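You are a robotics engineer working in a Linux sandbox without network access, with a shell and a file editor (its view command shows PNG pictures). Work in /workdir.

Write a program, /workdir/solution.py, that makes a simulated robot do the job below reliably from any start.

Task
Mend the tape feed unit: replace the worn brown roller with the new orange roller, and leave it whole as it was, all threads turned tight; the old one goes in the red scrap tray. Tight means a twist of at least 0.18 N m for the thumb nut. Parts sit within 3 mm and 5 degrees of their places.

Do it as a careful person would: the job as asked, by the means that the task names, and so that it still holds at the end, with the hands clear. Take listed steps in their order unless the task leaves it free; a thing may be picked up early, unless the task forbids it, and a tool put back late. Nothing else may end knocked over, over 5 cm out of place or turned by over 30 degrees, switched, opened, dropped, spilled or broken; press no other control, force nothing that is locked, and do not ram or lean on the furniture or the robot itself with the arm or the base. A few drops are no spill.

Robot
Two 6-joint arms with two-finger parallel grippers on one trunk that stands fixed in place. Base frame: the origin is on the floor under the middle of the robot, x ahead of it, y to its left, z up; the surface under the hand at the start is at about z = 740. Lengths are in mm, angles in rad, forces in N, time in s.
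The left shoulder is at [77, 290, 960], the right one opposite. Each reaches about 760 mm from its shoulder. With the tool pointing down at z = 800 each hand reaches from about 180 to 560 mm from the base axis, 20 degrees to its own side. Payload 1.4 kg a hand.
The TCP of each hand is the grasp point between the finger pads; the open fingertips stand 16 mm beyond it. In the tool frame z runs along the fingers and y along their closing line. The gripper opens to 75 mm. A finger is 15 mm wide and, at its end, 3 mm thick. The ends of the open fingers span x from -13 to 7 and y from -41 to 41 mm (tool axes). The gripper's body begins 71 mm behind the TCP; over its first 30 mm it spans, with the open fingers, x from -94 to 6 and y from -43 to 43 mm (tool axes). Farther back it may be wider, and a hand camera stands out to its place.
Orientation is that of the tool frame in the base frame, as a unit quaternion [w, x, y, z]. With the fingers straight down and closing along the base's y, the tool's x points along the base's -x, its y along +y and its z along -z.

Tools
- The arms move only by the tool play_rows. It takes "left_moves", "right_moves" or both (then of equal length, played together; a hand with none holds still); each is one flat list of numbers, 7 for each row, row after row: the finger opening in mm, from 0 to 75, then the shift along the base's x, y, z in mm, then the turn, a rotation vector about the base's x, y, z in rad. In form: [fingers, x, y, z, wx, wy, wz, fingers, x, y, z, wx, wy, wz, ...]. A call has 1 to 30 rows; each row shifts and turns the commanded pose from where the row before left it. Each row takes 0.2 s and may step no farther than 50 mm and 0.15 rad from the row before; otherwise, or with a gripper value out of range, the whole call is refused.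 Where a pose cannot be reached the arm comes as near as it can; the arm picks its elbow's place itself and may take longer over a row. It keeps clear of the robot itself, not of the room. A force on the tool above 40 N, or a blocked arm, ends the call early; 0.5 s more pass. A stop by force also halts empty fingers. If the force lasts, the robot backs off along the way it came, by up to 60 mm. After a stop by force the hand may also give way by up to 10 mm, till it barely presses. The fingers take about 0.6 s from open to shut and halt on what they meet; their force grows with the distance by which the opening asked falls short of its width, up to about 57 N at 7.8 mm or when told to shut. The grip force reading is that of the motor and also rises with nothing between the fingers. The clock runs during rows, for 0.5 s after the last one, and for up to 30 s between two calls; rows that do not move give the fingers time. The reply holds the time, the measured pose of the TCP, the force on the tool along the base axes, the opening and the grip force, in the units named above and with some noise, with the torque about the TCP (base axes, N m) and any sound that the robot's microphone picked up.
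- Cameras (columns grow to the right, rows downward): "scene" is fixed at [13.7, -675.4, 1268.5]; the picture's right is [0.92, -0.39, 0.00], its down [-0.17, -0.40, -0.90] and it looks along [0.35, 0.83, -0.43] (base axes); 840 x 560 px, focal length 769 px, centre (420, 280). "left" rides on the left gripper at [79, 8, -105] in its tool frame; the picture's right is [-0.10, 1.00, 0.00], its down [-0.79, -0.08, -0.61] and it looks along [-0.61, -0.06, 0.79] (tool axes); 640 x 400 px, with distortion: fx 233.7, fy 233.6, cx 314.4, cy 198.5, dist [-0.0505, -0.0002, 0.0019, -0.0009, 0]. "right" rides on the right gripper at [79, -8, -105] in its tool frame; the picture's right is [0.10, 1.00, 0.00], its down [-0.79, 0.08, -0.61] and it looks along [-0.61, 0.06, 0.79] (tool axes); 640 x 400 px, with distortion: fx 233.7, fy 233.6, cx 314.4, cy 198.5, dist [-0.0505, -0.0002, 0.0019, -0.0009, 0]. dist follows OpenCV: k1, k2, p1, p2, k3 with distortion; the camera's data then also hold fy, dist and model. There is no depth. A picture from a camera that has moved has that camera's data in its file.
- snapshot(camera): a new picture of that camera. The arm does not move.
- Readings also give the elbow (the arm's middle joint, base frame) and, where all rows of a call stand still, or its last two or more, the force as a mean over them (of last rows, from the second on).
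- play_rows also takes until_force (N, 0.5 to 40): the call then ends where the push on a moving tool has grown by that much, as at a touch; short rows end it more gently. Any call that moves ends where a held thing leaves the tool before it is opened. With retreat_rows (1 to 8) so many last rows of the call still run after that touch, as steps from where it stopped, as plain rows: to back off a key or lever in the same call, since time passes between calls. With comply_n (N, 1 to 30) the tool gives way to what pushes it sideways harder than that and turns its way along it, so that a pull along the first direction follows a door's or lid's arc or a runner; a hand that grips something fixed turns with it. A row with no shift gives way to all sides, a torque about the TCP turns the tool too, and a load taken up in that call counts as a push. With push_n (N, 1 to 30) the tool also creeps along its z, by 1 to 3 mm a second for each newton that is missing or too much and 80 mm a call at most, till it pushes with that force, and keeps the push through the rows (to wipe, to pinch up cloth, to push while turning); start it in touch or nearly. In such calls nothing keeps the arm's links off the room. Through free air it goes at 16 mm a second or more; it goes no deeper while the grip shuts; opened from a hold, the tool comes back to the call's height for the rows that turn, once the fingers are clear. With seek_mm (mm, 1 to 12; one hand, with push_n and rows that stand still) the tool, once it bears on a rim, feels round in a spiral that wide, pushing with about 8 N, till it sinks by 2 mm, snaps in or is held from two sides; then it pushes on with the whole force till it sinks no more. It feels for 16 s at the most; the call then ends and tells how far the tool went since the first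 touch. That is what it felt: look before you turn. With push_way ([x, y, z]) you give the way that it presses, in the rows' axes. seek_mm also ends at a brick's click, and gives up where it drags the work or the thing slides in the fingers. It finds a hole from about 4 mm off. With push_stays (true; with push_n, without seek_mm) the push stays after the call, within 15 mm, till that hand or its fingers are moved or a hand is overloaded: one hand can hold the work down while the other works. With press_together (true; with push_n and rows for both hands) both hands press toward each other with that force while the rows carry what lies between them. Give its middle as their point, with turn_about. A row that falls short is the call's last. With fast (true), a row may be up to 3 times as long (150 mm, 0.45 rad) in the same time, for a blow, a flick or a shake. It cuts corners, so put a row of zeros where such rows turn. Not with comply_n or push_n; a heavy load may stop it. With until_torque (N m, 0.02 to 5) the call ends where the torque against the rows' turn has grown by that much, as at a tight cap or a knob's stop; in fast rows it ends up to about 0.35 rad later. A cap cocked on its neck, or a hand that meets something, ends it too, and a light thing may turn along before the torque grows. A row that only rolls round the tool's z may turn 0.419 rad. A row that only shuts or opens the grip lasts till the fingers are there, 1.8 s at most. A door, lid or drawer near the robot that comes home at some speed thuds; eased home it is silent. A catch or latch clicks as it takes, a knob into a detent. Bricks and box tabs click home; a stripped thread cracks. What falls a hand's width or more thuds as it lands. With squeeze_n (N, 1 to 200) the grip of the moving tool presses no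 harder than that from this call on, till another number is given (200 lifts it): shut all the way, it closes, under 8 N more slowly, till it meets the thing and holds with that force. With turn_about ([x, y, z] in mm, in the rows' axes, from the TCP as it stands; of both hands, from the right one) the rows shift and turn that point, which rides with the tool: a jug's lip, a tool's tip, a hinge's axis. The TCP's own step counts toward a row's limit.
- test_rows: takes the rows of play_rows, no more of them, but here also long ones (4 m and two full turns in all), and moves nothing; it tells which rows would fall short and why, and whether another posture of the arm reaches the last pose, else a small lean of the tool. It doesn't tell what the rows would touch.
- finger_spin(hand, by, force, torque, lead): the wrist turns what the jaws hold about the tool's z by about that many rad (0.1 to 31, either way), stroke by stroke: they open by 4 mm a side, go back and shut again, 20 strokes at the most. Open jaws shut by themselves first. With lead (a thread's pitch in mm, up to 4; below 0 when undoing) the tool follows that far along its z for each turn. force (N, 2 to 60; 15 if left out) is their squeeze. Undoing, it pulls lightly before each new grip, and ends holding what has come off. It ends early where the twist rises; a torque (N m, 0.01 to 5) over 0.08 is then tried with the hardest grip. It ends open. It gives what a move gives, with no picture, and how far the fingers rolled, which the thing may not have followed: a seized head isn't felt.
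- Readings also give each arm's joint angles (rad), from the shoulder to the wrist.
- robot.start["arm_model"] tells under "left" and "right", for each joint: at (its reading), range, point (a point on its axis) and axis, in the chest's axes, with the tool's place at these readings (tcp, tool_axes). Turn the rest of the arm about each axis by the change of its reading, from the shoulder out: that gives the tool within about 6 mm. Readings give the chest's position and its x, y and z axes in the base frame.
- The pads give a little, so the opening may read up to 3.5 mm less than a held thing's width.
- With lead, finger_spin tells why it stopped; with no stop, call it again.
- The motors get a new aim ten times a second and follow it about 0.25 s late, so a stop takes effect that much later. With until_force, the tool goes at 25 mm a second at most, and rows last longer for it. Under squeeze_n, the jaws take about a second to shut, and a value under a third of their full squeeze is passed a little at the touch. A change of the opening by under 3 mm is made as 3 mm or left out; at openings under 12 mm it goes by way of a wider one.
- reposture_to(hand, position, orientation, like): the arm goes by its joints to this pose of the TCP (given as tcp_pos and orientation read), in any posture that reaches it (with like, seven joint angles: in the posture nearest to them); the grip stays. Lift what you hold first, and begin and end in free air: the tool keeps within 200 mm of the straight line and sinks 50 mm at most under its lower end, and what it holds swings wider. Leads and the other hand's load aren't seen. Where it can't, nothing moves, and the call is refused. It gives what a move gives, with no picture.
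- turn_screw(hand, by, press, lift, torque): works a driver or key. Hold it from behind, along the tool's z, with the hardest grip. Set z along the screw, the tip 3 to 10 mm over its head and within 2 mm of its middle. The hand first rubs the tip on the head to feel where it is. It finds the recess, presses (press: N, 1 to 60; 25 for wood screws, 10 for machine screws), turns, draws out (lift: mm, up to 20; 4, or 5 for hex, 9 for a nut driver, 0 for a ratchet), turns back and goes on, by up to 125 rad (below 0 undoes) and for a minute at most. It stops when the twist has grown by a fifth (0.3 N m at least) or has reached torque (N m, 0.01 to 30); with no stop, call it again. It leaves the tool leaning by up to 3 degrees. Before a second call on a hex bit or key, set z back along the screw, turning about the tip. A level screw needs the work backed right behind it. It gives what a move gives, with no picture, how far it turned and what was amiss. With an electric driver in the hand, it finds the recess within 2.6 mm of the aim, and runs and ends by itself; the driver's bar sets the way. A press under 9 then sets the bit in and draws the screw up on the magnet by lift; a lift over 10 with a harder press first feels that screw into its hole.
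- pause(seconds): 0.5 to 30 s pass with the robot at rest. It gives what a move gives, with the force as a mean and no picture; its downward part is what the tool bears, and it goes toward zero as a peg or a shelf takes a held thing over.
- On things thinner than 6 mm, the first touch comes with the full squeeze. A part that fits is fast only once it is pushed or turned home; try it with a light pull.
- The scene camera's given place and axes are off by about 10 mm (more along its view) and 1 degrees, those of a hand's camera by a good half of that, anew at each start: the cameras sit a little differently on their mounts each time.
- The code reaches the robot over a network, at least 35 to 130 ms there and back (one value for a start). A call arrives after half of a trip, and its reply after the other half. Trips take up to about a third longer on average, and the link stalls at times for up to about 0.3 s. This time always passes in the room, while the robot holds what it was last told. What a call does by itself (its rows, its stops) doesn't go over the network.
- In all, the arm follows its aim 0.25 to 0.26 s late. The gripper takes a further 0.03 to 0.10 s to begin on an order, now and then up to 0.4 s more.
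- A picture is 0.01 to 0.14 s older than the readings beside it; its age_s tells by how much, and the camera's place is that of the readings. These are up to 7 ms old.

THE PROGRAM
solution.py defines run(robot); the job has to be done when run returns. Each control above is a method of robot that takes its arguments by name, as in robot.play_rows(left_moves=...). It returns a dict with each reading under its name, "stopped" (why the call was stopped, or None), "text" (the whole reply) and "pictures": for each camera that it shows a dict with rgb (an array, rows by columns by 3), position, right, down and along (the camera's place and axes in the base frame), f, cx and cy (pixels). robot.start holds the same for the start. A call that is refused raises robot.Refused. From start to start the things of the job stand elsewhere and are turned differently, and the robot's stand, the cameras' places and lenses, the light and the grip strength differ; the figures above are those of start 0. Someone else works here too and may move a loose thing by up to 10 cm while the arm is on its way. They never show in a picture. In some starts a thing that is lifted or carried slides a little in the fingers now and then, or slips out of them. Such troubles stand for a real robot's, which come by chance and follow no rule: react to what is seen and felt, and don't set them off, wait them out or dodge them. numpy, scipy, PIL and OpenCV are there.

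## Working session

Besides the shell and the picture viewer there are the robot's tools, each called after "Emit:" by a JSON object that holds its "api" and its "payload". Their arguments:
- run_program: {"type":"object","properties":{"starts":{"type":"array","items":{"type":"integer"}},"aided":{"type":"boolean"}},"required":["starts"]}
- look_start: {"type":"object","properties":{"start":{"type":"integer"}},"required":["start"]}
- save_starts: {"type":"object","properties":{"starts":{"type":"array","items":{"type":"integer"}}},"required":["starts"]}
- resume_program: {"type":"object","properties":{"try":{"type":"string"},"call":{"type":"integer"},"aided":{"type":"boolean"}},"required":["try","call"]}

Start 0 reads:
time: 0.0
left_tcp_pos: [308.4, 127.3, 993.6]
left_orientation: [0.0, 0.003, 1.0, -0.004]
left_wrist_force: [-0.5, 0.3, -0.7]
left_wrist_torque: [-0.01, -0.01, 0.0]
left_grip_width: 74.9
left_gripper_force: 0.1
left_joint angles: [0.531, 0.257, 0.0, 1.48, 1.4, 1.564, 0.525]
left_elbow: [134.9, 256.1, 1215.2]
right_tcp_pos: [307.2, -134.4, 993.2]
right_orientation: [0.004, -0.003, 1.0, 0.0]
right_wrist_force: [-0.5, 0.4, 0.1]
right_wrist_torque: [0.01, 0.0, 0.02]
right_grip_width: 74.9
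right_gripper_force: 0.0
right_joint angles: [0.52, 0.237, 0.0, 1.504, 1.393, 1.574, 0.515]
right_elbow: [130.9, -259.0, 1217.0]
chest position: [-0.1, 0.1, 959.7]
chest axes: [[1.0, -0.0002, 0.0], [0.0002, 1.0, 0.0], [0.0, 0.0, 1.0]]
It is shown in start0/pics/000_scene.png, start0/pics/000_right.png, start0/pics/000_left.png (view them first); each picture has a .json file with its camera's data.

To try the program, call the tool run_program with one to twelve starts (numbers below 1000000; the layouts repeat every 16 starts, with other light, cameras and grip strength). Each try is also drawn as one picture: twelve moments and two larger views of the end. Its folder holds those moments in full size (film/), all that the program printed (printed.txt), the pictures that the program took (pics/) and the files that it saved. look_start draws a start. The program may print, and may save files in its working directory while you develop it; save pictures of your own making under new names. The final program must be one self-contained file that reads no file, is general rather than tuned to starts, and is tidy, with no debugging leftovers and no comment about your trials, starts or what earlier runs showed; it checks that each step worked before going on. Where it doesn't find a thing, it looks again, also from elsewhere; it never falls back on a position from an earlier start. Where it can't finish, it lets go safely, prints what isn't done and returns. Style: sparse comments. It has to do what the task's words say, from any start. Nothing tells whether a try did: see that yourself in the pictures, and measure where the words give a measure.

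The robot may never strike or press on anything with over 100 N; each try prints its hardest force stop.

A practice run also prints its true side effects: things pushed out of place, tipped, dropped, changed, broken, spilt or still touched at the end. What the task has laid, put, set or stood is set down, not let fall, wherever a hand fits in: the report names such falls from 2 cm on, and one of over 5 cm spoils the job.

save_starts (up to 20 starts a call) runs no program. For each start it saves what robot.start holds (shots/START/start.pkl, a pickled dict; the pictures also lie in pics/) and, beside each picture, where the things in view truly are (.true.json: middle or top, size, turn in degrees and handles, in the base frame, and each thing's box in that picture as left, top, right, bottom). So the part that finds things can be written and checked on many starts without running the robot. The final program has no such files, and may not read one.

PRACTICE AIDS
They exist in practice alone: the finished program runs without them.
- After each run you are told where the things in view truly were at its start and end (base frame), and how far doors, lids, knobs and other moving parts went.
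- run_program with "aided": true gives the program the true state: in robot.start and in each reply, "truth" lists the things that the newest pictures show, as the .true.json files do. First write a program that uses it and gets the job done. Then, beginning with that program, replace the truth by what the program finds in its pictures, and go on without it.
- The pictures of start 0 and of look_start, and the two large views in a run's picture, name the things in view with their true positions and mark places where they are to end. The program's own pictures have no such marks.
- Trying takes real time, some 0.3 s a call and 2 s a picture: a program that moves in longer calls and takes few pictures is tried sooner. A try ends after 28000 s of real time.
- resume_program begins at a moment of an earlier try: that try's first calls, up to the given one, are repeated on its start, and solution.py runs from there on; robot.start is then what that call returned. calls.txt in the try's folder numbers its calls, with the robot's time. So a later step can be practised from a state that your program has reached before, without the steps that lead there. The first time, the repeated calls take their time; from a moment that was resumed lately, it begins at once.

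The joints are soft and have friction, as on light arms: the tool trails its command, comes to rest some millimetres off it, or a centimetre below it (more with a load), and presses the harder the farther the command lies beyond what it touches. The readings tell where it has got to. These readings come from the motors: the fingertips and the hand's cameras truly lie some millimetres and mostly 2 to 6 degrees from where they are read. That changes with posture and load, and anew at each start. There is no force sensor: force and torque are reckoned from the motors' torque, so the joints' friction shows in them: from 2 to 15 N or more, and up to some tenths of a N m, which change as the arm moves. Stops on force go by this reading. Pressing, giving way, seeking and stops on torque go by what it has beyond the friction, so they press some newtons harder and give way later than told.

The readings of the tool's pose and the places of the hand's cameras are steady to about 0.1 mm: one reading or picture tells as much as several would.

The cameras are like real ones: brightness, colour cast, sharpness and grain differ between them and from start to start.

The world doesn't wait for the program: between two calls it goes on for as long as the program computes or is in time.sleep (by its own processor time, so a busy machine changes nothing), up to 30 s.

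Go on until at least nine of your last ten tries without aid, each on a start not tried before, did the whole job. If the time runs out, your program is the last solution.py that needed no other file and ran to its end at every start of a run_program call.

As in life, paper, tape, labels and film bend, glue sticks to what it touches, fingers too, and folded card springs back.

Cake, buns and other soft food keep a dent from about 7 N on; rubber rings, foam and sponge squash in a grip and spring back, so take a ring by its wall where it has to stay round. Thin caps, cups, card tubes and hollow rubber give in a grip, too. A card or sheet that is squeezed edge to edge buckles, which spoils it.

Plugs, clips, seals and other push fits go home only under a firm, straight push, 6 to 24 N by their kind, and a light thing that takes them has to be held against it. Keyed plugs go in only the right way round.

```bash
cd /workdir; ls -laR . | head -50; cat start0/pics/*.json
```

```text
.:
total 16
drwxr-xr-x  4 agent agent 4096 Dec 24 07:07 .
drwxr-xr-x 22 root  root  4096 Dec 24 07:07 ..
drwxr-xr-x  2 agent agent 4096 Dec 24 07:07 pics
drwxr-xr-x  3 agent agent 4096 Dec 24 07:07 start0

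./pics:
total 8
drwxr-xr-x 2 agent agent 4096 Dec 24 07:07 .
drwxr-xr-x 4 agent agent 4096 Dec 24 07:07 ..

./start0:
total 12
drwxr-xr-x 3 agent agent 4096 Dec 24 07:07 .
drwxr-xr-x 4 agent agent 4096 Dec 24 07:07 ..
drwxr-xr-x 2 agent agent 4096 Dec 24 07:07 pics

./start0/pics:
total 1356
drwxr-xr-x 2 agent agent   4096 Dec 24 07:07 .
drwxr-xr-x 3 agent agent   4096 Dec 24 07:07 ..
-rw-r--r-- 1 agent agent    277 Jan  1  1970 000_left.json
-rw-r--r-- 1 agent agent 309911 Jan  1  1970 000_left.png
-rw-r--r-- 1 agent agent    278 Jan  1  1970 000_right.json
-rw-r--r-- 1 agent agent 300939 Jan  1  1970 000_right.png
-rw-r--r-- 1 agent agent    193 Jan  1  1970 000_scene.json
-rw-r--r-- 1 agent agent 749771 Jan  1  1970 000_scene.png
{"position": [230.5, 136.2, 1098.5], "right": [0.1004, 0.995, -0.0081], "down": [0.7868, -0.0744, 0.6128], "along": [0.6091, -0.0678, -0.7902], "f": 233.7, "cx": 314.4, "cy": 198.5, "fy": 233.6, "dist": [-0.0505, -0.0002, 0.0019, -0.0009, 0], "model": "radial", "age_s": 0.033}{"position": [227.1, -142.3, 1096.5], "right": [-0.1038, 0.9947, -0.0011], "down": [0.7821, 0.0823, 0.6177], "along": [0.6145, 0.0633, -0.7865], "f": 233.7, "cx": 314.4, "cy": 198.5, "fy": 233.6, "dist": [-0.0505, -0.0002, 0.0019, -0.0009, 0], "model": "radial", "age_s": 0.025}{"position": [13.7, -675.4, 1268.5], "right": [0.9208, -0.39, 0.0], "down": [-0.1679, -0.3964, -0.9026], "along": [0.352, 0.8311, -0.4304], "f": 769.3, "cx": 420.0, "cy": 280.0, "age_s": 0.067}
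```

View /workdir/start0/pics/000_scene.png

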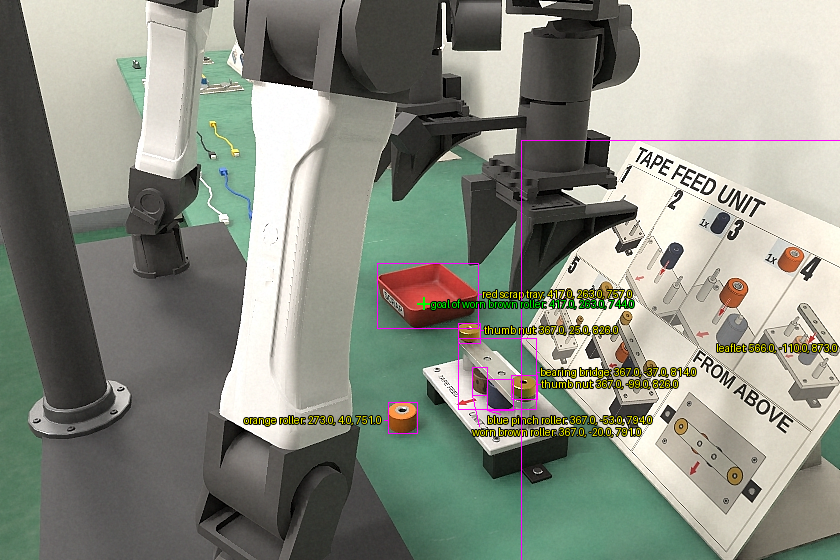

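View /workdir/start0/pics/000_right.png

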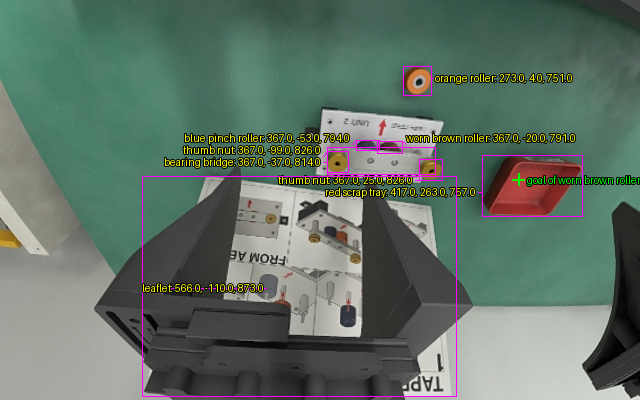

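View /workdir/start0/pics/000_left.png

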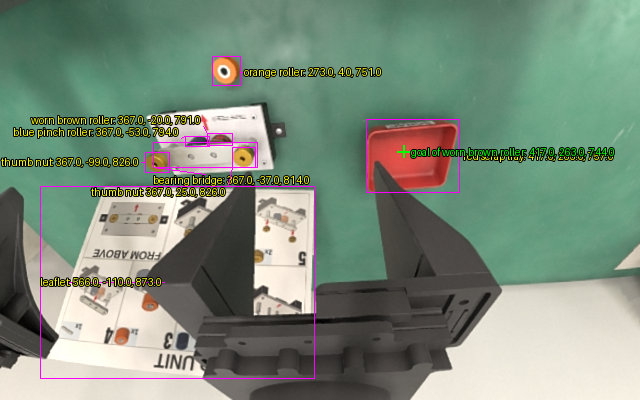

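Emit:
{"api": "save_starts", "payload": {"starts": [0,1,2,3,4,5,6,7,8,9,10,11,12,13,14,15]}}

```text
shots/0: start.pkl, pics/000_scene.true.json, pics/000_right.true.json, pics/000_left.true.json
shots/1: start.pkl, pics/000_scene.true.json, pics/000_right.true.json, pics/000_left.true.json
shots/2: start.pkl, pics/000_scene.true.json, pics/000_right.true.json, pics/000_left.true.json
shots/3: start.pkl, pics/000_scene.true.json, pics/000_right.true.json, pics/000_left.true.json
shots/4: start.pkl, pics/000_scene.true.json, pics/000_right.true.json, pics/000_left.true.json
shots/5: start.pkl, pics/000_scene.true.json, pics/000_right.true.json, pics/000_left.true.json
shots/6: start.pkl, pics/000_scene.true.json, pics/000_right.true.json, pics/000_left.true.json
shots/7: start.pkl, pics/000_scene.true.json, pics/000_right.true.json, pics/000_left.true.json
shots/8: start.pkl, pics/000_scene.true.json, pics/000_right.true.json, pics/000_left.true.json
shots/9: start.pkl, pics/000_scene.true.json, pics/000_right.true.json, pics/000_left.true.json
shots/10: start.pkl, pics/000_scene.true.json, pics/000_right.true.json, pics/000_left.true.json
shots/11: start.pkl, pics/000_scene.true.json, pics/000_right.true.json, pics/000_left.true.json
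shots/12: start.pkl, pics/000_scene.true.json, pics/000_right.true.json, pics/000_left.true.json
shots/13: start.pkl, pics/000_scene.true.json, pics/000_right.true.json, pics/000_left.true.json
shots/14: start.pkl, pics/000_scene.true.json, pics/000_right.true.json, pics/000_left.true.json
shots/15: start.pkl, pics/000_scene.true.json, pics/000_right.true.json, pics/000_left.true.json
```

```bash
cd /workdir; nproc; free -g; python3 -c "import cv2, scipy, numpy, PIL, sys; print(cv2.__version__, scipy.__version__, numpy.__version__, PIL.__version__, sys.version)"; pip list 2>/dev/null
```

```text
2
               total        used        free      shared  buff/cache   available
Mem:               3           0           3           0           0           3
Swap:              0           0           0
4.12.0 1.16.1 2.3.5 12.3.0 3.13.15 (main, Aug  5 2026, 12:25:43) [GCC 15.3.0]
```

```bash
cd /workdir; ls shots/0 shots/0/pics; cat shots/0/pics/000_scene.true.json; echo; python3 -c "
import pickle, pprint
d=pickle.load(open('shots/0/start.pkl','rb'))
for k,v in d.items():
    if k=='pictures':
        for c,p in v.items():
            print(c,{a:(b if a!='rgb' else b.shape) for a,b in p.items()})
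    else:
        print(k, ':', v)
"
```

```text
shots/0:
pics
start.pkl

shots/0/pics:
000_left.json
000_left.png
000_left.true.json
000_right.json
000_right.png
000_right.true.json
000_scene.json
000_scene.png
000_scene.true.json
{"time_s": 0.0, "things": [{"name": "blue pinch roller", "centre": [367.0, -53.0, 794.0], "size": [31.0, 31.0, 29.0], "yaw": -90.0, "tilt": 0, "foot_top_z": [780.0, 809.0], "box": [487, 379, 513, 410]}, {"name": "orange roller", "centre": [273.0, 4.0, 751.0], "size": [32.0, 32.0, 22.0], "yaw": 21.0, "tilt": 0, "foot_top_z": [740.0, 762.0], "box": [388, 402, 417, 433]}, {"name": "bearing bridge", "centre": [367.0, -37.0, 814.0], "size": [150.0, 26.0, 8.0], "yaw": -90.0, "tilt": 0, "foot_top_z": [810.0, 818.0], "box": [458, 338, 536, 409]}, {"name": "thumb nut", "centre": [367.0, 25.0, 826.0], "size": [26.0, 26.0, 16.0], "yaw": -90.0, "tilt": 0, "foot_top_z": [818.0, 834.0], "box": [458, 323, 480, 343]}, {"name": "thumb nut", "centre": [367.0, -99.0, 826.0], "size": [26.0, 26.0, 16.0], "yaw": -90.0, "tilt": 0, "foot_top_z": [818.0, 834.0], "box": [511, 375, 537, 399]}, {"name": "worn brown roller", "centre": [367.0, -20.0, 791.0], "size": [32.0, 32.0, 22.0], "yaw": -90.0, "tilt": 0, "foot_top_z": [780.0, 802.0], "box": [472, 367, 487, 395]}, {"name": "red scrap tray inside", "top": [417.0, 263.0, 744.0], "size": [110.0, 90.0], "yaw": -87.0}, {"name": "red scrap tray", "centre": [417.0, 263.0, 757.0], "size": [130.0, 110.0, 35.0], "yaw": -87.0, "tilt": 0, "foot_top_z": [740.0, 775.0], "box": [377, 263, 478, 328]}, {"name": "leaflet", "centre": [566.0, -110.0, 873.0], "size": [420.0, 193.0, 265.0], "yaw": -94.0, "tilt": 0, "foot_top_z": [740.0, 1005.0], "box": [521, 140, 840, 560]}]}
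stopped : None
text : time: 0.0
left_tcp_pos: [308.4, 127.3, 993.6]
left_orientation: [0.0, 0.003, 1.0, -0.004]
left_wrist_force: [-0.5, 0.3, -0.7]
left_wrist_torque: [-0.01, -0.01, 0.0]
left_grip_width: 74.9
left_gripper_force: 0.1
left_joint angles: [0.531, 0.257, 0.0, 1.48, 1.4, 1.564, 0.525]
left_elbow: [134.9, 256.1, 1215.2]
right_tcp_pos: [307.2, -134.4, 993.2]
right_orientation: [0.004, -0.003, 1.0, 0.0]
right_wrist_force: [-0.5, 0.4, 0.1]
right_wrist_torque: [0.01, 0.0, 0.02]
right_grip_width: 74.9
right_gripper_force: 0.0
right_joint angles: [0.52, 0.237, 0.0, 1.504, 1.393, 1.574, 0.515]
right_elbow: [130.9, -259.0, 1217.0]
chest position: [-0.1, 0.1, 959.7]
chest axes: [[1.0, -0.0002, 0.0], [0.0002, 1.0, 0.0], [0.0, 0.0, 1.0]]
time : 0.0
left_tcp_pos : [308.4, 127.3, 993.6]
left_orientation : [0.0, 0.003, 1.0, -0.004]
left_wrist_force : [-0.5, 0.3, -0.7]
left_wrist_torque : [-0.01, -0.01, 0.0]
left_grip_width : 74.9
left_gripper_force : 0.1
left_joint angles : [0.531, 0.257, 0.0, 1.48, 1.4, 1.564, 0.525]
left_elbow : [134.9, 256.1, 1215.2]
right_tcp_pos : [307.2, -134.4, 993.2]
right_orientation : [0.004, -0.003, 1.0, 0.0]
right_wrist_force : [-0.5, 0.4, 0.1]
right_wrist_torque : [0.01, 0.0, 0.02]
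right_grip_width : 74.9
right_gripper_force : 0.0
right_joint angles : [0.52, 0.237, 0.0, 1.504, 1.393, 1.574, 0.515]
right_elbow : [130.9, -259.0, 1217.0]
chest position : [-0.1, 0.1, 959.7]
chest axes : [[1.0, -0.0002, 0.0], [0.0002, 1.0, 0.0], [0.0, 0.0, 1.0]]
scene {'position': array([  13.7, -675.4, 1268.5]), 'right': array([ 0.9208, -0.39  ,  0.    ]), 'down': array([-0.1679, -0.3964, -0.9026]), 'along': array([ 0.352 ,  0.8311, -0.4304]), 'f': 769.3, 'cx': 420.0, 'cy': 280.0, 'age_s': 0.067, 'rgb': (560, 840, 3)}
right {'position': array([ 227.1, -142.3, 1096.5]), 'right': array([-0.1038,  0.9947, -0.0011]), 'down': array([0.7821, 0.0823, 0.6177]), 'along': array([ 0.6145,  0.0633, -0.7865]), 'f': 233.7, 'cx': 314.4, 'cy': 198.5, 'fy': 233.6, 'dist': array([-0.0505, -0.0002,  0.0019, -0.0009,  0.    ]), 'model': 'radial', 'age_s': 0.025, 'rgb': (400, 640, 3)}
left {'position': array([ 230.5,  136.2, 1098.5]), 'right': array([ 0.1004,  0.995 , -0.0081]), 'down': array([ 0.7868, -0.0744,  0.6128]), 'along': array([ 0.6091, -0.0678, -0.7902]), 'f': 233.7, 'cx': 314.4, 'cy': 198.5, 'fy': 233.6, 'dist': array([-0.0505, -0.0002,  0.0019, -0.0009,  0.    ]), 'model': 'radial', 'age_s': 0.033, 'rgb': (400, 640, 3)}
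arm_model : {'left': {'at': [0.52988, 0.25744, 0.0, 1.48039, 1.40028, 1.56347, 0.52569], 'range': [[-2.58309, 3.01942], [-1.53589, 2.05949], [0.0, 0.0], [0.03491, 3.05433], [-1.53589, 1.53589], [0.03491, 3.10669], [-2.05949, 2.05949]], 'point': [[60.0, 300.0, -40.9], [77.2, 289.9, 0.0], [77.2, 289.9, 0.0], [135.2, 255.9, 255.3], [352.3, 128.8, 273.8], [386.6, 108.7, 199.9], [352.5, 128.4, 164.5]], 'axis': [[0.0, 0.0, -1.0], [0.5054, 0.8629, 0.0], [0.0, 0.0, 0.0], [0.5054, 0.8629, 0.0], [0.5054, 0.8629, 0.0], [0.8629, -0.5054, 0.0036], [0.0006, 0.0081, 1.0]], 'slides': [False, False, False, False, False, False, False], 'tcp': [308.5, 127.5, 33.5], 'tool_axes': [[-1.0, 0.0042, 0.0005], [0.0042, 1.0, -0.0081], [-0.0006, -0.0081, -1.0]]}, 'right': {'at': [0.51941, 0.23754, 0.0, 1.50517, 1.39365, 1.57429, 0.51435], 'range': [[-2.58309, 3.01942], [-1.53589, 2.05949], [0.0, 0.0], [0.03491, 3.05433], [-1.53589, 1.53589], [0.03491, 3.10669], [-2.05949, 2.05949]], 'point': [[60.0, -300.0, -40.9], [77.3, -290.0, 0.0], [77.3, -290.0, 0.0], [131.3, -259.2, 256.6], [349.7, -134.3, 273.8], [384.4, -114.5, 200.0], [350.3, -134.1, 164.5]], 'axis': [[0.0, 0.0, 1.0], [-0.4964, 0.8681, 0.0], [0.0, 0.0, 0.0], [-0.4964, 0.8681, 0.0], [-0.4964, 0.8681, 0.0], [-0.8681, -0.4964, -0.0054], [0.0064, -0.0003, -1.0]], 'slides': [False, False, False, False, False, False, False], 'tcp': [307.1, -134.4, 33.2], 'tool_axes': [[-1.0, -0.0051, -0.0064], [-0.0051, 1.0, -0.0004], [0.0064, -0.0003, -1.0]]}}
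```

```bash
cd /workdir; python3 -c "
import json
for s in range(16):
    things={}
    for c in ['scene','left','right']:
        d=json.load(open(f'shots/{s}/pics/000_{c}.true.json'))
        if isinstance(d,dict): d=d.get('things',d)
        for t in d:
            things[(t['name'],str(t.get('middle',t.get('top'))))]=t
    print('start',s)
    for k,t in things.items():
        print('   ',{a:b for a,b in t.items() if a!='box'})
"
```

```text
start 0
    {'name': 'blue pinch roller', 'centre': [367.0, -53.0, 794.0], 'size': [31.0, 31.0, 29.0], 'yaw': -90.0, 'tilt': 0, 'foot_top_z': [780.0, 809.0]}
    {'name': 'orange roller', 'centre': [273.0, 4.0, 751.0], 'size': [32.0, 32.0, 22.0], 'yaw': 21.0, 'tilt': 0, 'foot_top_z': [740.0, 762.0]}
    {'name': 'bearing bridge', 'centre': [367.0, -37.0, 814.0], 'size': [150.0, 26.0, 8.0], 'yaw': -90.0, 'tilt': 0, 'foot_top_z': [810.0, 818.0]}
    {'name': 'thumb nut', 'centre': [367.0, -99.0, 826.0], 'size': [26.0, 26.0, 16.0], 'yaw': -90.0, 'tilt': 0, 'foot_top_z': [818.0, 834.0]}
    {'name': 'worn brown roller', 'centre': [367.0, -20.0, 791.0], 'size': [32.0, 32.0, 22.0], 'yaw': -90.0, 'tilt': 0, 'foot_top_z': [780.0, 802.0]}
    {'name': 'red scrap tray inside', 'top': [417.0, 263.0, 744.0], 'size': [110.0, 90.0], 'yaw': -87.0}
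    {'name': 'red scrap tray', 'centre': [417.0, 263.0, 757.0], 'size': [130.0, 110.0, 35.0], 'yaw': -87.0, 'tilt': 0, 'foot_top_z': [740.0, 775.0]}
    {'name': 'leaflet', 'centre': [566.0, -110.0, 873.0], 'size': [420.0, 193.0, 265.0], 'yaw': -94.0, 'tilt': 0, 'foot_top_z': [740.0, 1005.0]}
start 1
    {'name': 'blue pinch roller', 'centre': [467.0, -3.0, 794.0], 'size': [31.0, 31.0, 29.0], 'yaw': -90.0, 'tilt': 0, 'foot_top_z': [780.0, 809.0]}
    {'name': 'orange roller', 'centre': [363.0, -53.0, 751.0], 'size': [32.0, 32.0, 22.0], 'yaw': -35.0, 'tilt': 0, 'foot_top_z': [740.0, 762.0]}
    {'name': 'bearing bridge', 'centre': [467.0, 13.0, 814.0], 'size': [150.0, 26.0, 8.0], 'yaw': -90.0, 'tilt': 0, 'foot_top_z': [810.0, 818.0]}
    {'name': 'thumb nut', 'centre': [467.0, -49.0, 826.0], 'size': [26.0, 26.0, 16.0], 'yaw': -90.0, 'tilt': 0, 'foot_top_z': [818.0, 834.0]}
    {'name': 'worn brown roller', 'centre': [467.0, 30.0, 791.0], 'size': [32.0, 32.0, 22.0], 'yaw': -90.0, 'tilt': 0, 'foot_top_z': [780.0, 802.0]}
    {'name': 'red scrap tray inside', 'top': [517.0, 313.0, 744.0], 'size': [110.0, 90.0], 'yaw': -87.0}
    {'name': 'red scrap tray', 'centre': [517.0, 313.0, 757.0], 'size': [130.0, 110.0, 35.0], 'yaw': -87.0, 'tilt': 0, 'foot_top_z': [740.0, 775.0]}
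start 2
    {'name': 'blue pinch roller', 'centre': [367.0, 47.0, 794.0], 'size': [31.0, 31.0, 29.0], 'yaw': -90.0, 'tilt': 0, 'foot_top_z': [780.0, 809.0]}
    {'name': 'orange roller', 'centre': [226.0, 15.0, 751.0], 'size': [32.0, 32.0, 22.0], 'yaw': 153.0, 'tilt': 0, 'foot_top_z': [740.0, 762.0]}
    {'name': 'bearing bridge', 'centre': [367.0, 63.0, 814.0], 'size': [150.0, 26.0, 8.0], 'yaw': -90.0, 'tilt': 0, 'foot_top_z': [810.0, 818.0]}
    {'name': 'thumb nut', 'centre': [367.0, 1.0, 826.0], 'size': [26.0, 26.0, 16.0], 'yaw': -90.0, 'tilt': 0, 'foot_top_z': [818.0, 834.0]}
    {'name': 'worn brown roller', 'centre': [367.0, 80.0, 791.0], 'size': [32.0, 32.0, 22.0], 'yaw': -90.0, 'tilt': 0, 'foot_top_z': [780.0, 802.0]}
    {'name': 'red scrap tray inside', 'top': [417.0, 363.0, 744.0], 'size': [110.0, 90.0], 'yaw': -87.0}
    {'name': 'red scrap tray', 'centre': [417.0, 363.0, 757.0], 'size': [130.0, 110.0, 35.0], 'yaw': -87.0, 'tilt': 0, 'foot_top_z': [740.0, 775.0]}
    {'name': 'leaflet', 'centre': [660.0, -12.0, 873.0], 'size': [420.0, 193.0, 265.0], 'yaw': -86.0, 'tilt': 0, 'foot_top_z': [740.0, 1005.0]}
start 3
    {'name': 'blue pinch roller', 'centre': [367.0, -103.0, 794.0], 'size': [31.0, 31.0, 29.0], 'yaw': -90.0, 'tilt': 0, 'foot_top_z': [780.0, 809.0]}
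    {'name': 'orange roller', 'centre': [237.0, -138.0, 751.0], 'size': [32.0, 32.0, 22.0], 'yaw': 128.0, 'tilt': 0, 'foot_top_z': [740.0, 762.0]}
    {'name': 'bearing bridge', 'centre': [367.0, -87.0, 814.0], 'size': [150.0, 26.0, 8.0], 'yaw': -90.0, 'tilt': 0, 'foot_top_z': [810.0, 818.0]}
    {'name': 'thumb nut', 'centre': [367.0, -149.0, 826.0], 'size': [26.0, 26.0, 16.0], 'yaw': -90.0, 'tilt': 0, 'foot_top_z': [818.0, 834.0]}
    {'name': 'worn brown roller', 'centre': [367.0, -70.0, 791.0], 'size': [32.0, 32.0, 22.0], 'yaw': -90.0, 'tilt': 0, 'foot_top_z': [780.0, 802.0]}
    {'name': 'red scrap tray inside', 'top': [417.0, 213.0, 744.0], 'size': [110.0, 90.0], 'yaw': -87.0}
    {'name': 'red scrap tray', 'centre': [417.0, 213.0, 757.0], 'size': [130.0, 110.0, 35.0], 'yaw': -87.0, 'tilt': 0, 'foot_top_z': [740.0, 775.0]}
    {'name': 'leaflet', 'centre': [648.0, -213.0, 873.0], 'size': [420.0, 193.0, 265.0], 'yaw': -97.0, 'tilt': 0, 'foot_top_z': [740.0, 1005.0]}
start 4
    {'name': 'blue pinch roller', 'centre': [367.0, -3.0, 794.0], 'size': [31.0, 31.0, 29.0], 'yaw': -90.0, 'tilt': 0, 'foot_top_z': [780.0, 809.0]}
    {'name': 'orange roller', 'centre': [284.0, -74.0, 751.0], 'size': [32.0, 32.0, 22.0], 'yaw': -79.0, 'tilt': 0, 'foot_top_z': [740.0, 762.0]}
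    {'name': 'bearing bridge', 'centre': [367.0, 13.0, 814.0], 'size': [150.0, 26.0, 8.0], 'yaw': -90.0, 'tilt': 0, 'foot_top_z': [810.0, 818.0]}
    {'name': 'thumb nut', 'centre': [367.0, -49.0, 826.0], 'size': [26.0, 26.0, 16.0], 'yaw': -90.0, 'tilt': 0, 'foot_top_z': [818.0, 834.0]}
    {'name': 'worn brown roller', 'centre': [367.0, 30.0, 791.0], 'size': [32.0, 32.0, 22.0], 'yaw': -90.0, 'tilt': 0, 'foot_top_z': [780.0, 802.0]}
    {'name': 'red scrap tray inside', 'top': [417.0, 313.0, 744.0], 'size': [110.0, 90.0], 'yaw': -87.0}
    {'name': 'red scrap tray', 'centre': [417.0, 313.0, 757.0], 'size': [130.0, 110.0, 35.0], 'yaw': -87.0, 'tilt': 0, 'foot_top_z': [740.0, 775.0]}
    {'name': 'leaflet', 'centre': [659.0, 129.0, 873.0], 'size': [420.0, 193.0, 265.0], 'yaw': -88.0, 'tilt': 0, 'foot_top_z': [740.0, 1005.0]}
start 5
    {'name': 'blue pinch roller', 'centre': [367.0, -103.0, 794.0], 'size': [31.0, 31.0, 29.0], 'yaw': -90.0, 'tilt': 0, 'foot_top_z': [780.0, 809.0]}
    {'name': 'orange roller', 'centre': [273.0, -149.0, 751.0], 'size': [32.0, 32.0, 22.0], 'yaw': 33.0, 'tilt': 0, 'foot_top_z': [740.0, 762.0]}
    {'name': 'bearing bridge', 'centre': [367.0, -87.0, 814.0], 'size': [150.0, 26.0, 8.0], 'yaw': -90.0, 'tilt': 0, 'foot_top_z': [810.0, 818.0]}
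    {'name': 'thumb nut', 'centre': [367.0, -149.0, 826.0], 'size': [26.0, 26.0, 16.0], 'yaw': -90.0, 'tilt': 0, 'foot_top_z': [818.0, 834.0]}
    {'name': 'worn brown roller', 'centre': [367.0, -70.0, 791.0], 'size': [32.0, 32.0, 22.0], 'yaw': -90.0, 'tilt': 0, 'foot_top_z': [780.0, 802.0]}
    {'name': 'red scrap tray inside', 'top': [417.0, 213.0, 744.0], 'size': [110.0, 90.0], 'yaw': -87.0}
    {'name': 'red scrap tray', 'centre': [417.0, 213.0, 757.0], 'size': [130.0, 110.0, 35.0], 'yaw': -87.0, 'tilt': 0, 'foot_top_z': [740.0, 775.0]}
    {'name': 'leaflet', 'centre': [684.0, -154.0, 873.0], 'size': [420.0, 193.0, 265.0], 'yaw': -78.0, 'tilt': 0, 'foot_top_z': [740.0, 1005.0]}
start 6
    {'name': 'blue pinch roller', 'centre': [417.0, -53.0, 794.0], 'size': [31.0, 31.0, 29.0], 'yaw': -90.0, 'tilt': 0, 'foot_top_z': [780.0, 809.0]}
    {'name': 'orange roller', 'centre': [352.0, -196.0, 751.0], 'size': [32.0, 32.0, 22.0], 'yaw': -86.0, 'tilt': 0, 'foot_top_z': [740.0, 762.0]}
    {'name': 'bearing bridge', 'centre': [417.0, -37.0, 814.0], 'size': [150.0, 26.0, 8.0], 'yaw': -90.0, 'tilt': 0, 'foot_top_z': [810.0, 818.0]}
    {'name': 'thumb nut', 'centre': [417.0, -99.0, 826.0], 'size': [26.0, 26.0, 16.0], 'yaw': -90.0, 'tilt': 0, 'foot_top_z': [818.0, 834.0]}
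    {'name': 'worn brown roller', 'centre': [417.0, -20.0, 791.0], 'size': [32.0, 32.0, 22.0], 'yaw': -90.0, 'tilt': 0, 'foot_top_z': [780.0, 802.0]}
    {'name': 'red scrap tray inside', 'top': [467.0, 263.0, 744.0], 'size': [110.0, 90.0], 'yaw': -87.0}
    {'name': 'red scrap tray', 'centre': [467.0, 263.0, 757.0], 'size': [130.0, 110.0, 35.0], 'yaw': -87.0, 'tilt': 0, 'foot_top_z': [740.0, 775.0]}
start 7
    {'name': 'blue pinch roller', 'centre': [417.0, -3.0, 794.0], 'size': [31.0, 31.0, 29.0], 'yaw': -90.0, 'tilt': 0, 'foot_top_z': [780.0, 809.0]}
    {'name': 'orange roller', 'centre': [370.0, -294.0, 751.0], 'size': [32.0, 32.0, 22.0], 'yaw': 101.0, 'tilt': 0, 'foot_top_z': [740.0, 762.0]}
    {'name': 'bearing bridge', 'centre': [417.0, 13.0, 814.0], 'size': [150.0, 26.0, 8.0], 'yaw': -90.0, 'tilt': 0, 'foot_top_z': [810.0, 818.0]}
    {'name': 'thumb nut', 'centre': [417.0, -49.0, 826.0], 'size': [26.0, 26.0, 16.0], 'yaw': -90.0, 'tilt': 0, 'foot_top_z': [818.0, 834.0]}
    {'name': 'worn brown roller', 'centre': [417.0, 30.0, 791.0], 'size': [32.0, 32.0, 22.0], 'yaw': -90.0, 'tilt': 0, 'foot_top_z': [780.0, 802.0]}
    {'name': 'red scrap tray inside', 'top': [467.0, 313.0, 744.0], 'size': [110.0, 90.0], 'yaw': -87.0}
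    {'name': 'red scrap tray', 'centre': [467.0, 313.0, 757.0], 'size': [130.0, 110.0, 35.0], 'yaw': -87.0, 'tilt': 0, 'foot_top_z': [740.0, 775.0]}
    {'name': 'leaflet', 'centre': [687.0, -106.0, 873.0], 'size': [420.0, 193.0, 265.0], 'yaw': -69.0, 'tilt': 0, 'foot_top_z': [740.0, 1005.0]}
start 8
    {'name': 'blue pinch roller', 'centre': [417.0, -103.0, 794.0], 'size': [31.0, 31.0, 29.0], 'yaw': -90.0, 'tilt': 0, 'foot_top_z': [780.0, 809.0]}
    {'name': 'orange roller', 'centre': [366.0, -224.0, 751.0], 'size': [32.0, 32.0, 22.0], 'yaw': 106.0, 'tilt': 0, 'foot_top_z': [740.0, 762.0]}
    {'name': 'bearing bridge', 'centre': [417.0, -87.0, 814.0], 'size': [150.0, 26.0, 8.0], 'yaw': -90.0, 'tilt': 0, 'foot_top_z': [810.0, 818.0]}
    {'name': 'thumb nut', 'centre': [417.0, -149.0, 826.0], 'size': [26.0, 26.0, 16.0], 'yaw': -90.0, 'tilt': 0, 'foot_top_z': [818.0, 834.0]}
    {'name': 'worn brown roller', 'centre': [417.0, -70.0, 791.0], 'size': [32.0, 32.0, 22.0], 'yaw': -90.0, 'tilt': 0, 'foot_top_z': [780.0, 802.0]}
    {'name': 'red scrap tray inside', 'top': [467.0, 213.0, 744.0], 'size': [110.0, 90.0], 'yaw': -87.0}
    {'name': 'red scrap tray', 'centre': [467.0, 213.0, 757.0], 'size': [130.0, 110.0, 35.0], 'yaw': -87.0, 'tilt': 0, 'foot_top_z': [740.0, 775.0]}
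    {'name': 'leaflet', 'centre': [657.0, -206.0, 873.0], 'size': [420.0, 193.0, 265.0], 'yaw': -82.0, 'tilt': 0, 'foot_top_z': [740.0, 1005.0]}
start 9
    {'name': 'blue pinch roller', 'centre': [367.0, -53.0, 794.0], 'size': [31.0, 31.0, 29.0], 'yaw': -90.0, 'tilt': 0, 'foot_top_z': [780.0, 809.0]}
    {'name': 'orange roller', 'centre': [274.0, -220.0, 751.0], 'size': [32.0, 32.0, 22.0], 'yaw': 95.0, 'tilt': 0, 'foot_top_z': [740.0, 762.0]}
    {'name': 'bearing bridge', 'centre': [367.0, -37.0, 814.0], 'size': [150.0, 26.0, 8.0], 'yaw': -90.0, 'tilt': 0, 'foot_top_z': [810.0, 818.0]}
    {'name': 'thumb nut', 'centre': [367.0, -99.0, 826.0], 'size': [26.0, 26.0, 16.0], 'yaw': -90.0, 'tilt': 0, 'foot_top_z': [818.0, 834.0]}
    {'name': 'worn brown roller', 'centre': [367.0, -20.0, 791.0], 'size': [32.0, 32.0, 22.0], 'yaw': -90.0, 'tilt': 0, 'foot_top_z': [780.0, 802.0]}
    {'name': 'red scrap tray inside', 'top': [417.0, 263.0, 744.0], 'size': [110.0, 90.0], 'yaw': -87.0}
    {'name': 'red scrap tray', 'centre': [417.0, 263.0, 757.0], 'size': [130.0, 110.0, 35.0], 'yaw': -87.0, 'tilt': 0, 'foot_top_z': [740.0, 775.0]}
    {'name': 'leaflet', 'centre': [642.0, -138.0, 873.0], 'size': [420.0, 193.0, 265.0], 'yaw': -83.0, 'tilt': 0, 'foot_top_z': [740.0, 1005.0]}
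start 10
    {'name': 'blue pinch roller', 'centre': [417.0, -53.0, 794.0], 'size': [31.0, 31.0, 29.0], 'yaw': -90.0, 'tilt': 0, 'foot_top_z': [780.0, 809.0]}
    {'name': 'orange roller', 'centre': [362.0, -219.0, 751.0], 'size': [32.0, 32.0, 22.0], 'yaw': -71.0, 'tilt': 0, 'foot_top_z': [740.0, 762.0]}
    {'name': 'bearing bridge', 'centre': [417.0, -37.0, 814.0], 'size': [150.0, 26.0, 8.0], 'yaw': -90.0, 'tilt': 0, 'foot_top_z': [810.0, 818.0]}
    {'name': 'thumb nut', 'centre': [417.0, -99.0, 826.0], 'size': [26.0, 26.0, 16.0], 'yaw': -90.0, 'tilt': 0, 'foot_top_z': [818.0, 834.0]}
    {'name': 'worn brown roller', 'centre': [417.0, -20.0, 791.0], 'size': [32.0, 32.0, 22.0], 'yaw': -90.0, 'tilt': 0, 'foot_top_z': [780.0, 802.0]}
    {'name': 'red scrap tray inside', 'top': [467.0, 263.0, 744.0], 'size': [110.0, 90.0], 'yaw': -87.0}
    {'name': 'leaflet', 'centre': [616.0, -80.0, 873.0], 'size': [420.0, 193.0, 265.0], 'yaw': -93.0, 'tilt': 0, 'foot_top_z': [740.0, 1005.0]}
    {'name': 'red scrap tray', 'centre': [467.0, 263.0, 757.0], 'size': [130.0, 110.0, 35.0], 'yaw': -87.0, 'tilt': 0, 'foot_top_z': [740.0, 775.0]}
start 11
    {'name': 'blue pinch roller', 'centre': [367.0, -53.0, 794.0], 'size': [31.0, 31.0, 29.0], 'yaw': -90.0, 'tilt': 0, 'foot_top_z': [780.0, 809.0]}
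    {'name': 'orange roller', 'centre': [290.0, -173.0, 751.0], 'size': [32.0, 32.0, 22.0], 'yaw': 109.0, 'tilt': 0, 'foot_top_z': [740.0, 762.0]}
    {'name': 'bearing bridge', 'centre': [367.0, -37.0, 814.0], 'size': [150.0, 26.0, 8.0], 'yaw': -90.0, 'tilt': 0, 'foot_top_z': [810.0, 818.0]}
    {'name': 'thumb nut', 'centre': [367.0, -99.0, 826.0], 'size': [26.0, 26.0, 16.0], 'yaw': -90.0, 'tilt': 0, 'foot_top_z': [818.0, 834.0]}
    {'name': 'worn brown roller', 'centre': [367.0, -20.0, 791.0], 'size': [32.0, 32.0, 22.0], 'yaw': -90.0, 'tilt': 0, 'foot_top_z': [780.0, 802.0]}
    {'name': 'red scrap tray inside', 'top': [417.0, 263.0, 744.0], 'size': [110.0, 90.0], 'yaw': -87.0}
    {'name': 'leaflet', 'centre': [542.0, -140.0, 873.0], 'size': [420.0, 193.0, 265.0], 'yaw': -96.0, 'tilt': 0, 'foot_top_z': [740.0, 1005.0]}
    {'name': 'red scrap tray', 'centre': [417.0, 263.0, 757.0], 'size': [130.0, 110.0, 35.0], 'yaw': -87.0, 'tilt': 0, 'foot_top_z': [740.0, 775.0]}
start 12
    {'name': 'blue pinch roller', 'centre': [467.0, -153.0, 794.0], 'size': [31.0, 31.0, 29.0], 'yaw': -90.0, 'tilt': 0, 'foot_top_z': [780.0, 809.0]}
    {'name': 'orange roller', 'centre': [453.0, -289.0, 751.0], 'size': [32.0, 32.0, 22.0], 'yaw': 117.0, 'tilt': 0, 'foot_top_z': [740.0, 762.0]}
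    {'name': 'bearing bridge', 'centre': [467.0, -137.0, 814.0], 'size': [150.0, 26.0, 8.0], 'yaw': -90.0, 'tilt': 0, 'foot_top_z': [810.0, 818.0]}
    {'name': 'thumb nut', 'centre': [467.0, -199.0, 826.0], 'size': [26.0, 26.0, 16.0], 'yaw': -90.0, 'tilt': 0, 'foot_top_z': [818.0, 834.0]}
    {'name': 'worn brown roller', 'centre': [467.0, -120.0, 791.0], 'size': [32.0, 32.0, 22.0], 'yaw': -90.0, 'tilt': 0, 'foot_top_z': [780.0, 802.0]}
    {'name': 'red scrap tray inside', 'top': [517.0, 163.0, 744.0], 'size': [110.0, 90.0], 'yaw': -87.0}
    {'name': 'leaflet', 'centre': [641.0, -170.0, 873.0], 'size': [420.0, 193.0, 265.0], 'yaw': -84.0, 'tilt': 0, 'foot_top_z': [740.0, 1005.0]}
    {'name': 'red scrap tray', 'centre': [517.0, 163.0, 757.0], 'size': [130.0, 110.0, 35.0], 'yaw': -87.0, 'tilt': 0, 'foot_top_z': [740.0, 775.0]}
start 13
    {'name': 'blue pinch roller', 'centre': [467.0, -103.0, 794.0], 'size': [31.0, 31.0, 29.0], 'yaw': -90.0, 'tilt': 0, 'foot_top_z': [780.0, 809.0]}
    {'name': 'orange roller', 'centre': [427.0, -425.0, 751.0], 'size': [32.0, 32.0, 22.0], 'yaw': -115.0, 'tilt': 0, 'foot_top_z': [740.0, 762.0]}
    {'name': 'bearing bridge', 'centre': [467.0, -87.0, 814.0], 'size': [150.0, 26.0, 8.0], 'yaw': -90.0, 'tilt': 0, 'foot_top_z': [810.0, 818.0]}
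    {'name': 'thumb nut', 'centre': [467.0, -149.0, 826.0], 'size': [26.0, 26.0, 16.0], 'yaw': -90.0, 'tilt': 0, 'foot_top_z': [818.0, 834.0]}
    {'name': 'worn brown roller', 'centre': [467.0, -70.0, 791.0], 'size': [32.0, 32.0, 22.0], 'yaw': -90.0, 'tilt': 0, 'foot_top_z': [780.0, 802.0]}
    {'name': 'red scrap tray inside', 'top': [517.0, 213.0, 744.0], 'size': [110.0, 90.0], 'yaw': -87.0}
    {'name': 'red scrap tray', 'centre': [517.0, 213.0, 757.0], 'size': [130.0, 110.0, 35.0], 'yaw': -87.0, 'tilt': 0, 'foot_top_z': [740.0, 775.0]}
start 14
    {'name': 'blue pinch roller', 'centre': [467.0, -3.0, 794.0], 'size': [31.0, 31.0, 29.0], 'yaw': -90.0, 'tilt': 0, 'foot_top_z': [780.0, 809.0]}
    {'name': 'orange roller', 'centre': [331.0, -33.0, 751.0], 'size': [32.0, 32.0, 22.0], 'yaw': 159.0, 'tilt': 0, 'foot_top_z': [740.0, 762.0]}
    {'name': 'bearing bridge', 'centre': [467.0, 13.0, 814.0], 'size': [150.0, 26.0, 8.0], 'yaw': -90.0, 'tilt': 0, 'foot_top_z': [810.0, 818.0]}
    {'name': 'thumb nut', 'centre': [467.0, -49.0, 826.0], 'size': [26.0, 26.0, 16.0], 'yaw': -90.0, 'tilt': 0, 'foot_top_z': [818.0, 834.0]}
    {'name': 'worn brown roller', 'centre': [467.0, 30.0, 791.0], 'size': [32.0, 32.0, 22.0], 'yaw': -90.0, 'tilt': 0, 'foot_top_z': [780.0, 802.0]}
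    {'name': 'red scrap tray inside', 'top': [517.0, 313.0, 744.0], 'size': [110.0, 90.0], 'yaw': -87.0}
    {'name': 'red scrap tray', 'centre': [517.0, 313.0, 757.0], 'size': [130.0, 110.0, 35.0], 'yaw': -87.0, 'tilt': 0, 'foot_top_z': [740.0, 775.0]}
start 15
    {'name': 'blue pinch roller', 'centre': [367.0, 47.0, 794.0], 'size': [31.0, 31.0, 29.0], 'yaw': -90.0, 'tilt': 0, 'foot_top_z': [780.0, 809.0]}
    {'name': 'orange roller', 'centre': [215.0, 18.0, 751.0], 'size': [32.0, 32.0, 22.0], 'yaw': -36.0, 'tilt': 0, 'foot_top_z': [740.0, 762.0]}
    {'name': 'bearing bridge', 'centre': [367.0, 63.0, 814.0], 'size': [150.0, 26.0, 8.0], 'yaw': -90.0, 'tilt': 0, 'foot_top_z': [810.0, 818.0]}
    {'name': 'thumb nut', 'centre': [367.0, 1.0, 826.0], 'size': [26.0, 26.0, 16.0], 'yaw': -90.0, 'tilt': 0, 'foot_top_z': [818.0, 834.0]}
    {'name': 'worn brown roller', 'centre': [367.0, 80.0, 791.0], 'size': [32.0, 32.0, 22.0], 'yaw': -90.0, 'tilt': 0, 'foot_top_z': [780.0, 802.0]}
    {'name': 'red scrap tray inside', 'top': [417.0, 363.0, 744.0], 'size': [110.0, 90.0], 'yaw': -87.0}
    {'name': 'red scrap tray', 'centre': [417.0, 363.0, 757.0], 'size': [130.0, 110.0, 35.0], 'yaw': -87.0, 'tilt': 0, 'foot_top_z': [740.0, 775.0]}
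    {'name': 'leaflet', 'centre': [656.0, 37.0, 873.0], 'size': [420.0, 193.0, 265.0], 'yaw': -79.0, 'tilt': 0, 'foot_top_z': [740.0, 1005.0]}
```

```bash
cd /workdir; mkdir -p view; python3 -c "
from PIL import Image
import pickle, numpy as np
ims=[]
for s in range(16):
    d=pickle.load(open(f'shots/{s}/start.pkl','rb'))
    ims.append(d['pictures'])
for c,(w,h) in dict(scene=(840,560),left=(640,400),right=(640,400)).items():
    for part in range(2):
        W=Image.new('RGB',(640*3,427*3))
        for i in range(8):
            im=Image.fromarray(ims[part*8+i][c]['rgb']).resize((640,427 if c=='scene' else 400))
            W.paste(im,((i%3)*640,(i//3)*427))
        W.save(f'view/all_{c}_{part}.png')
"
```

```text
(no output)
```

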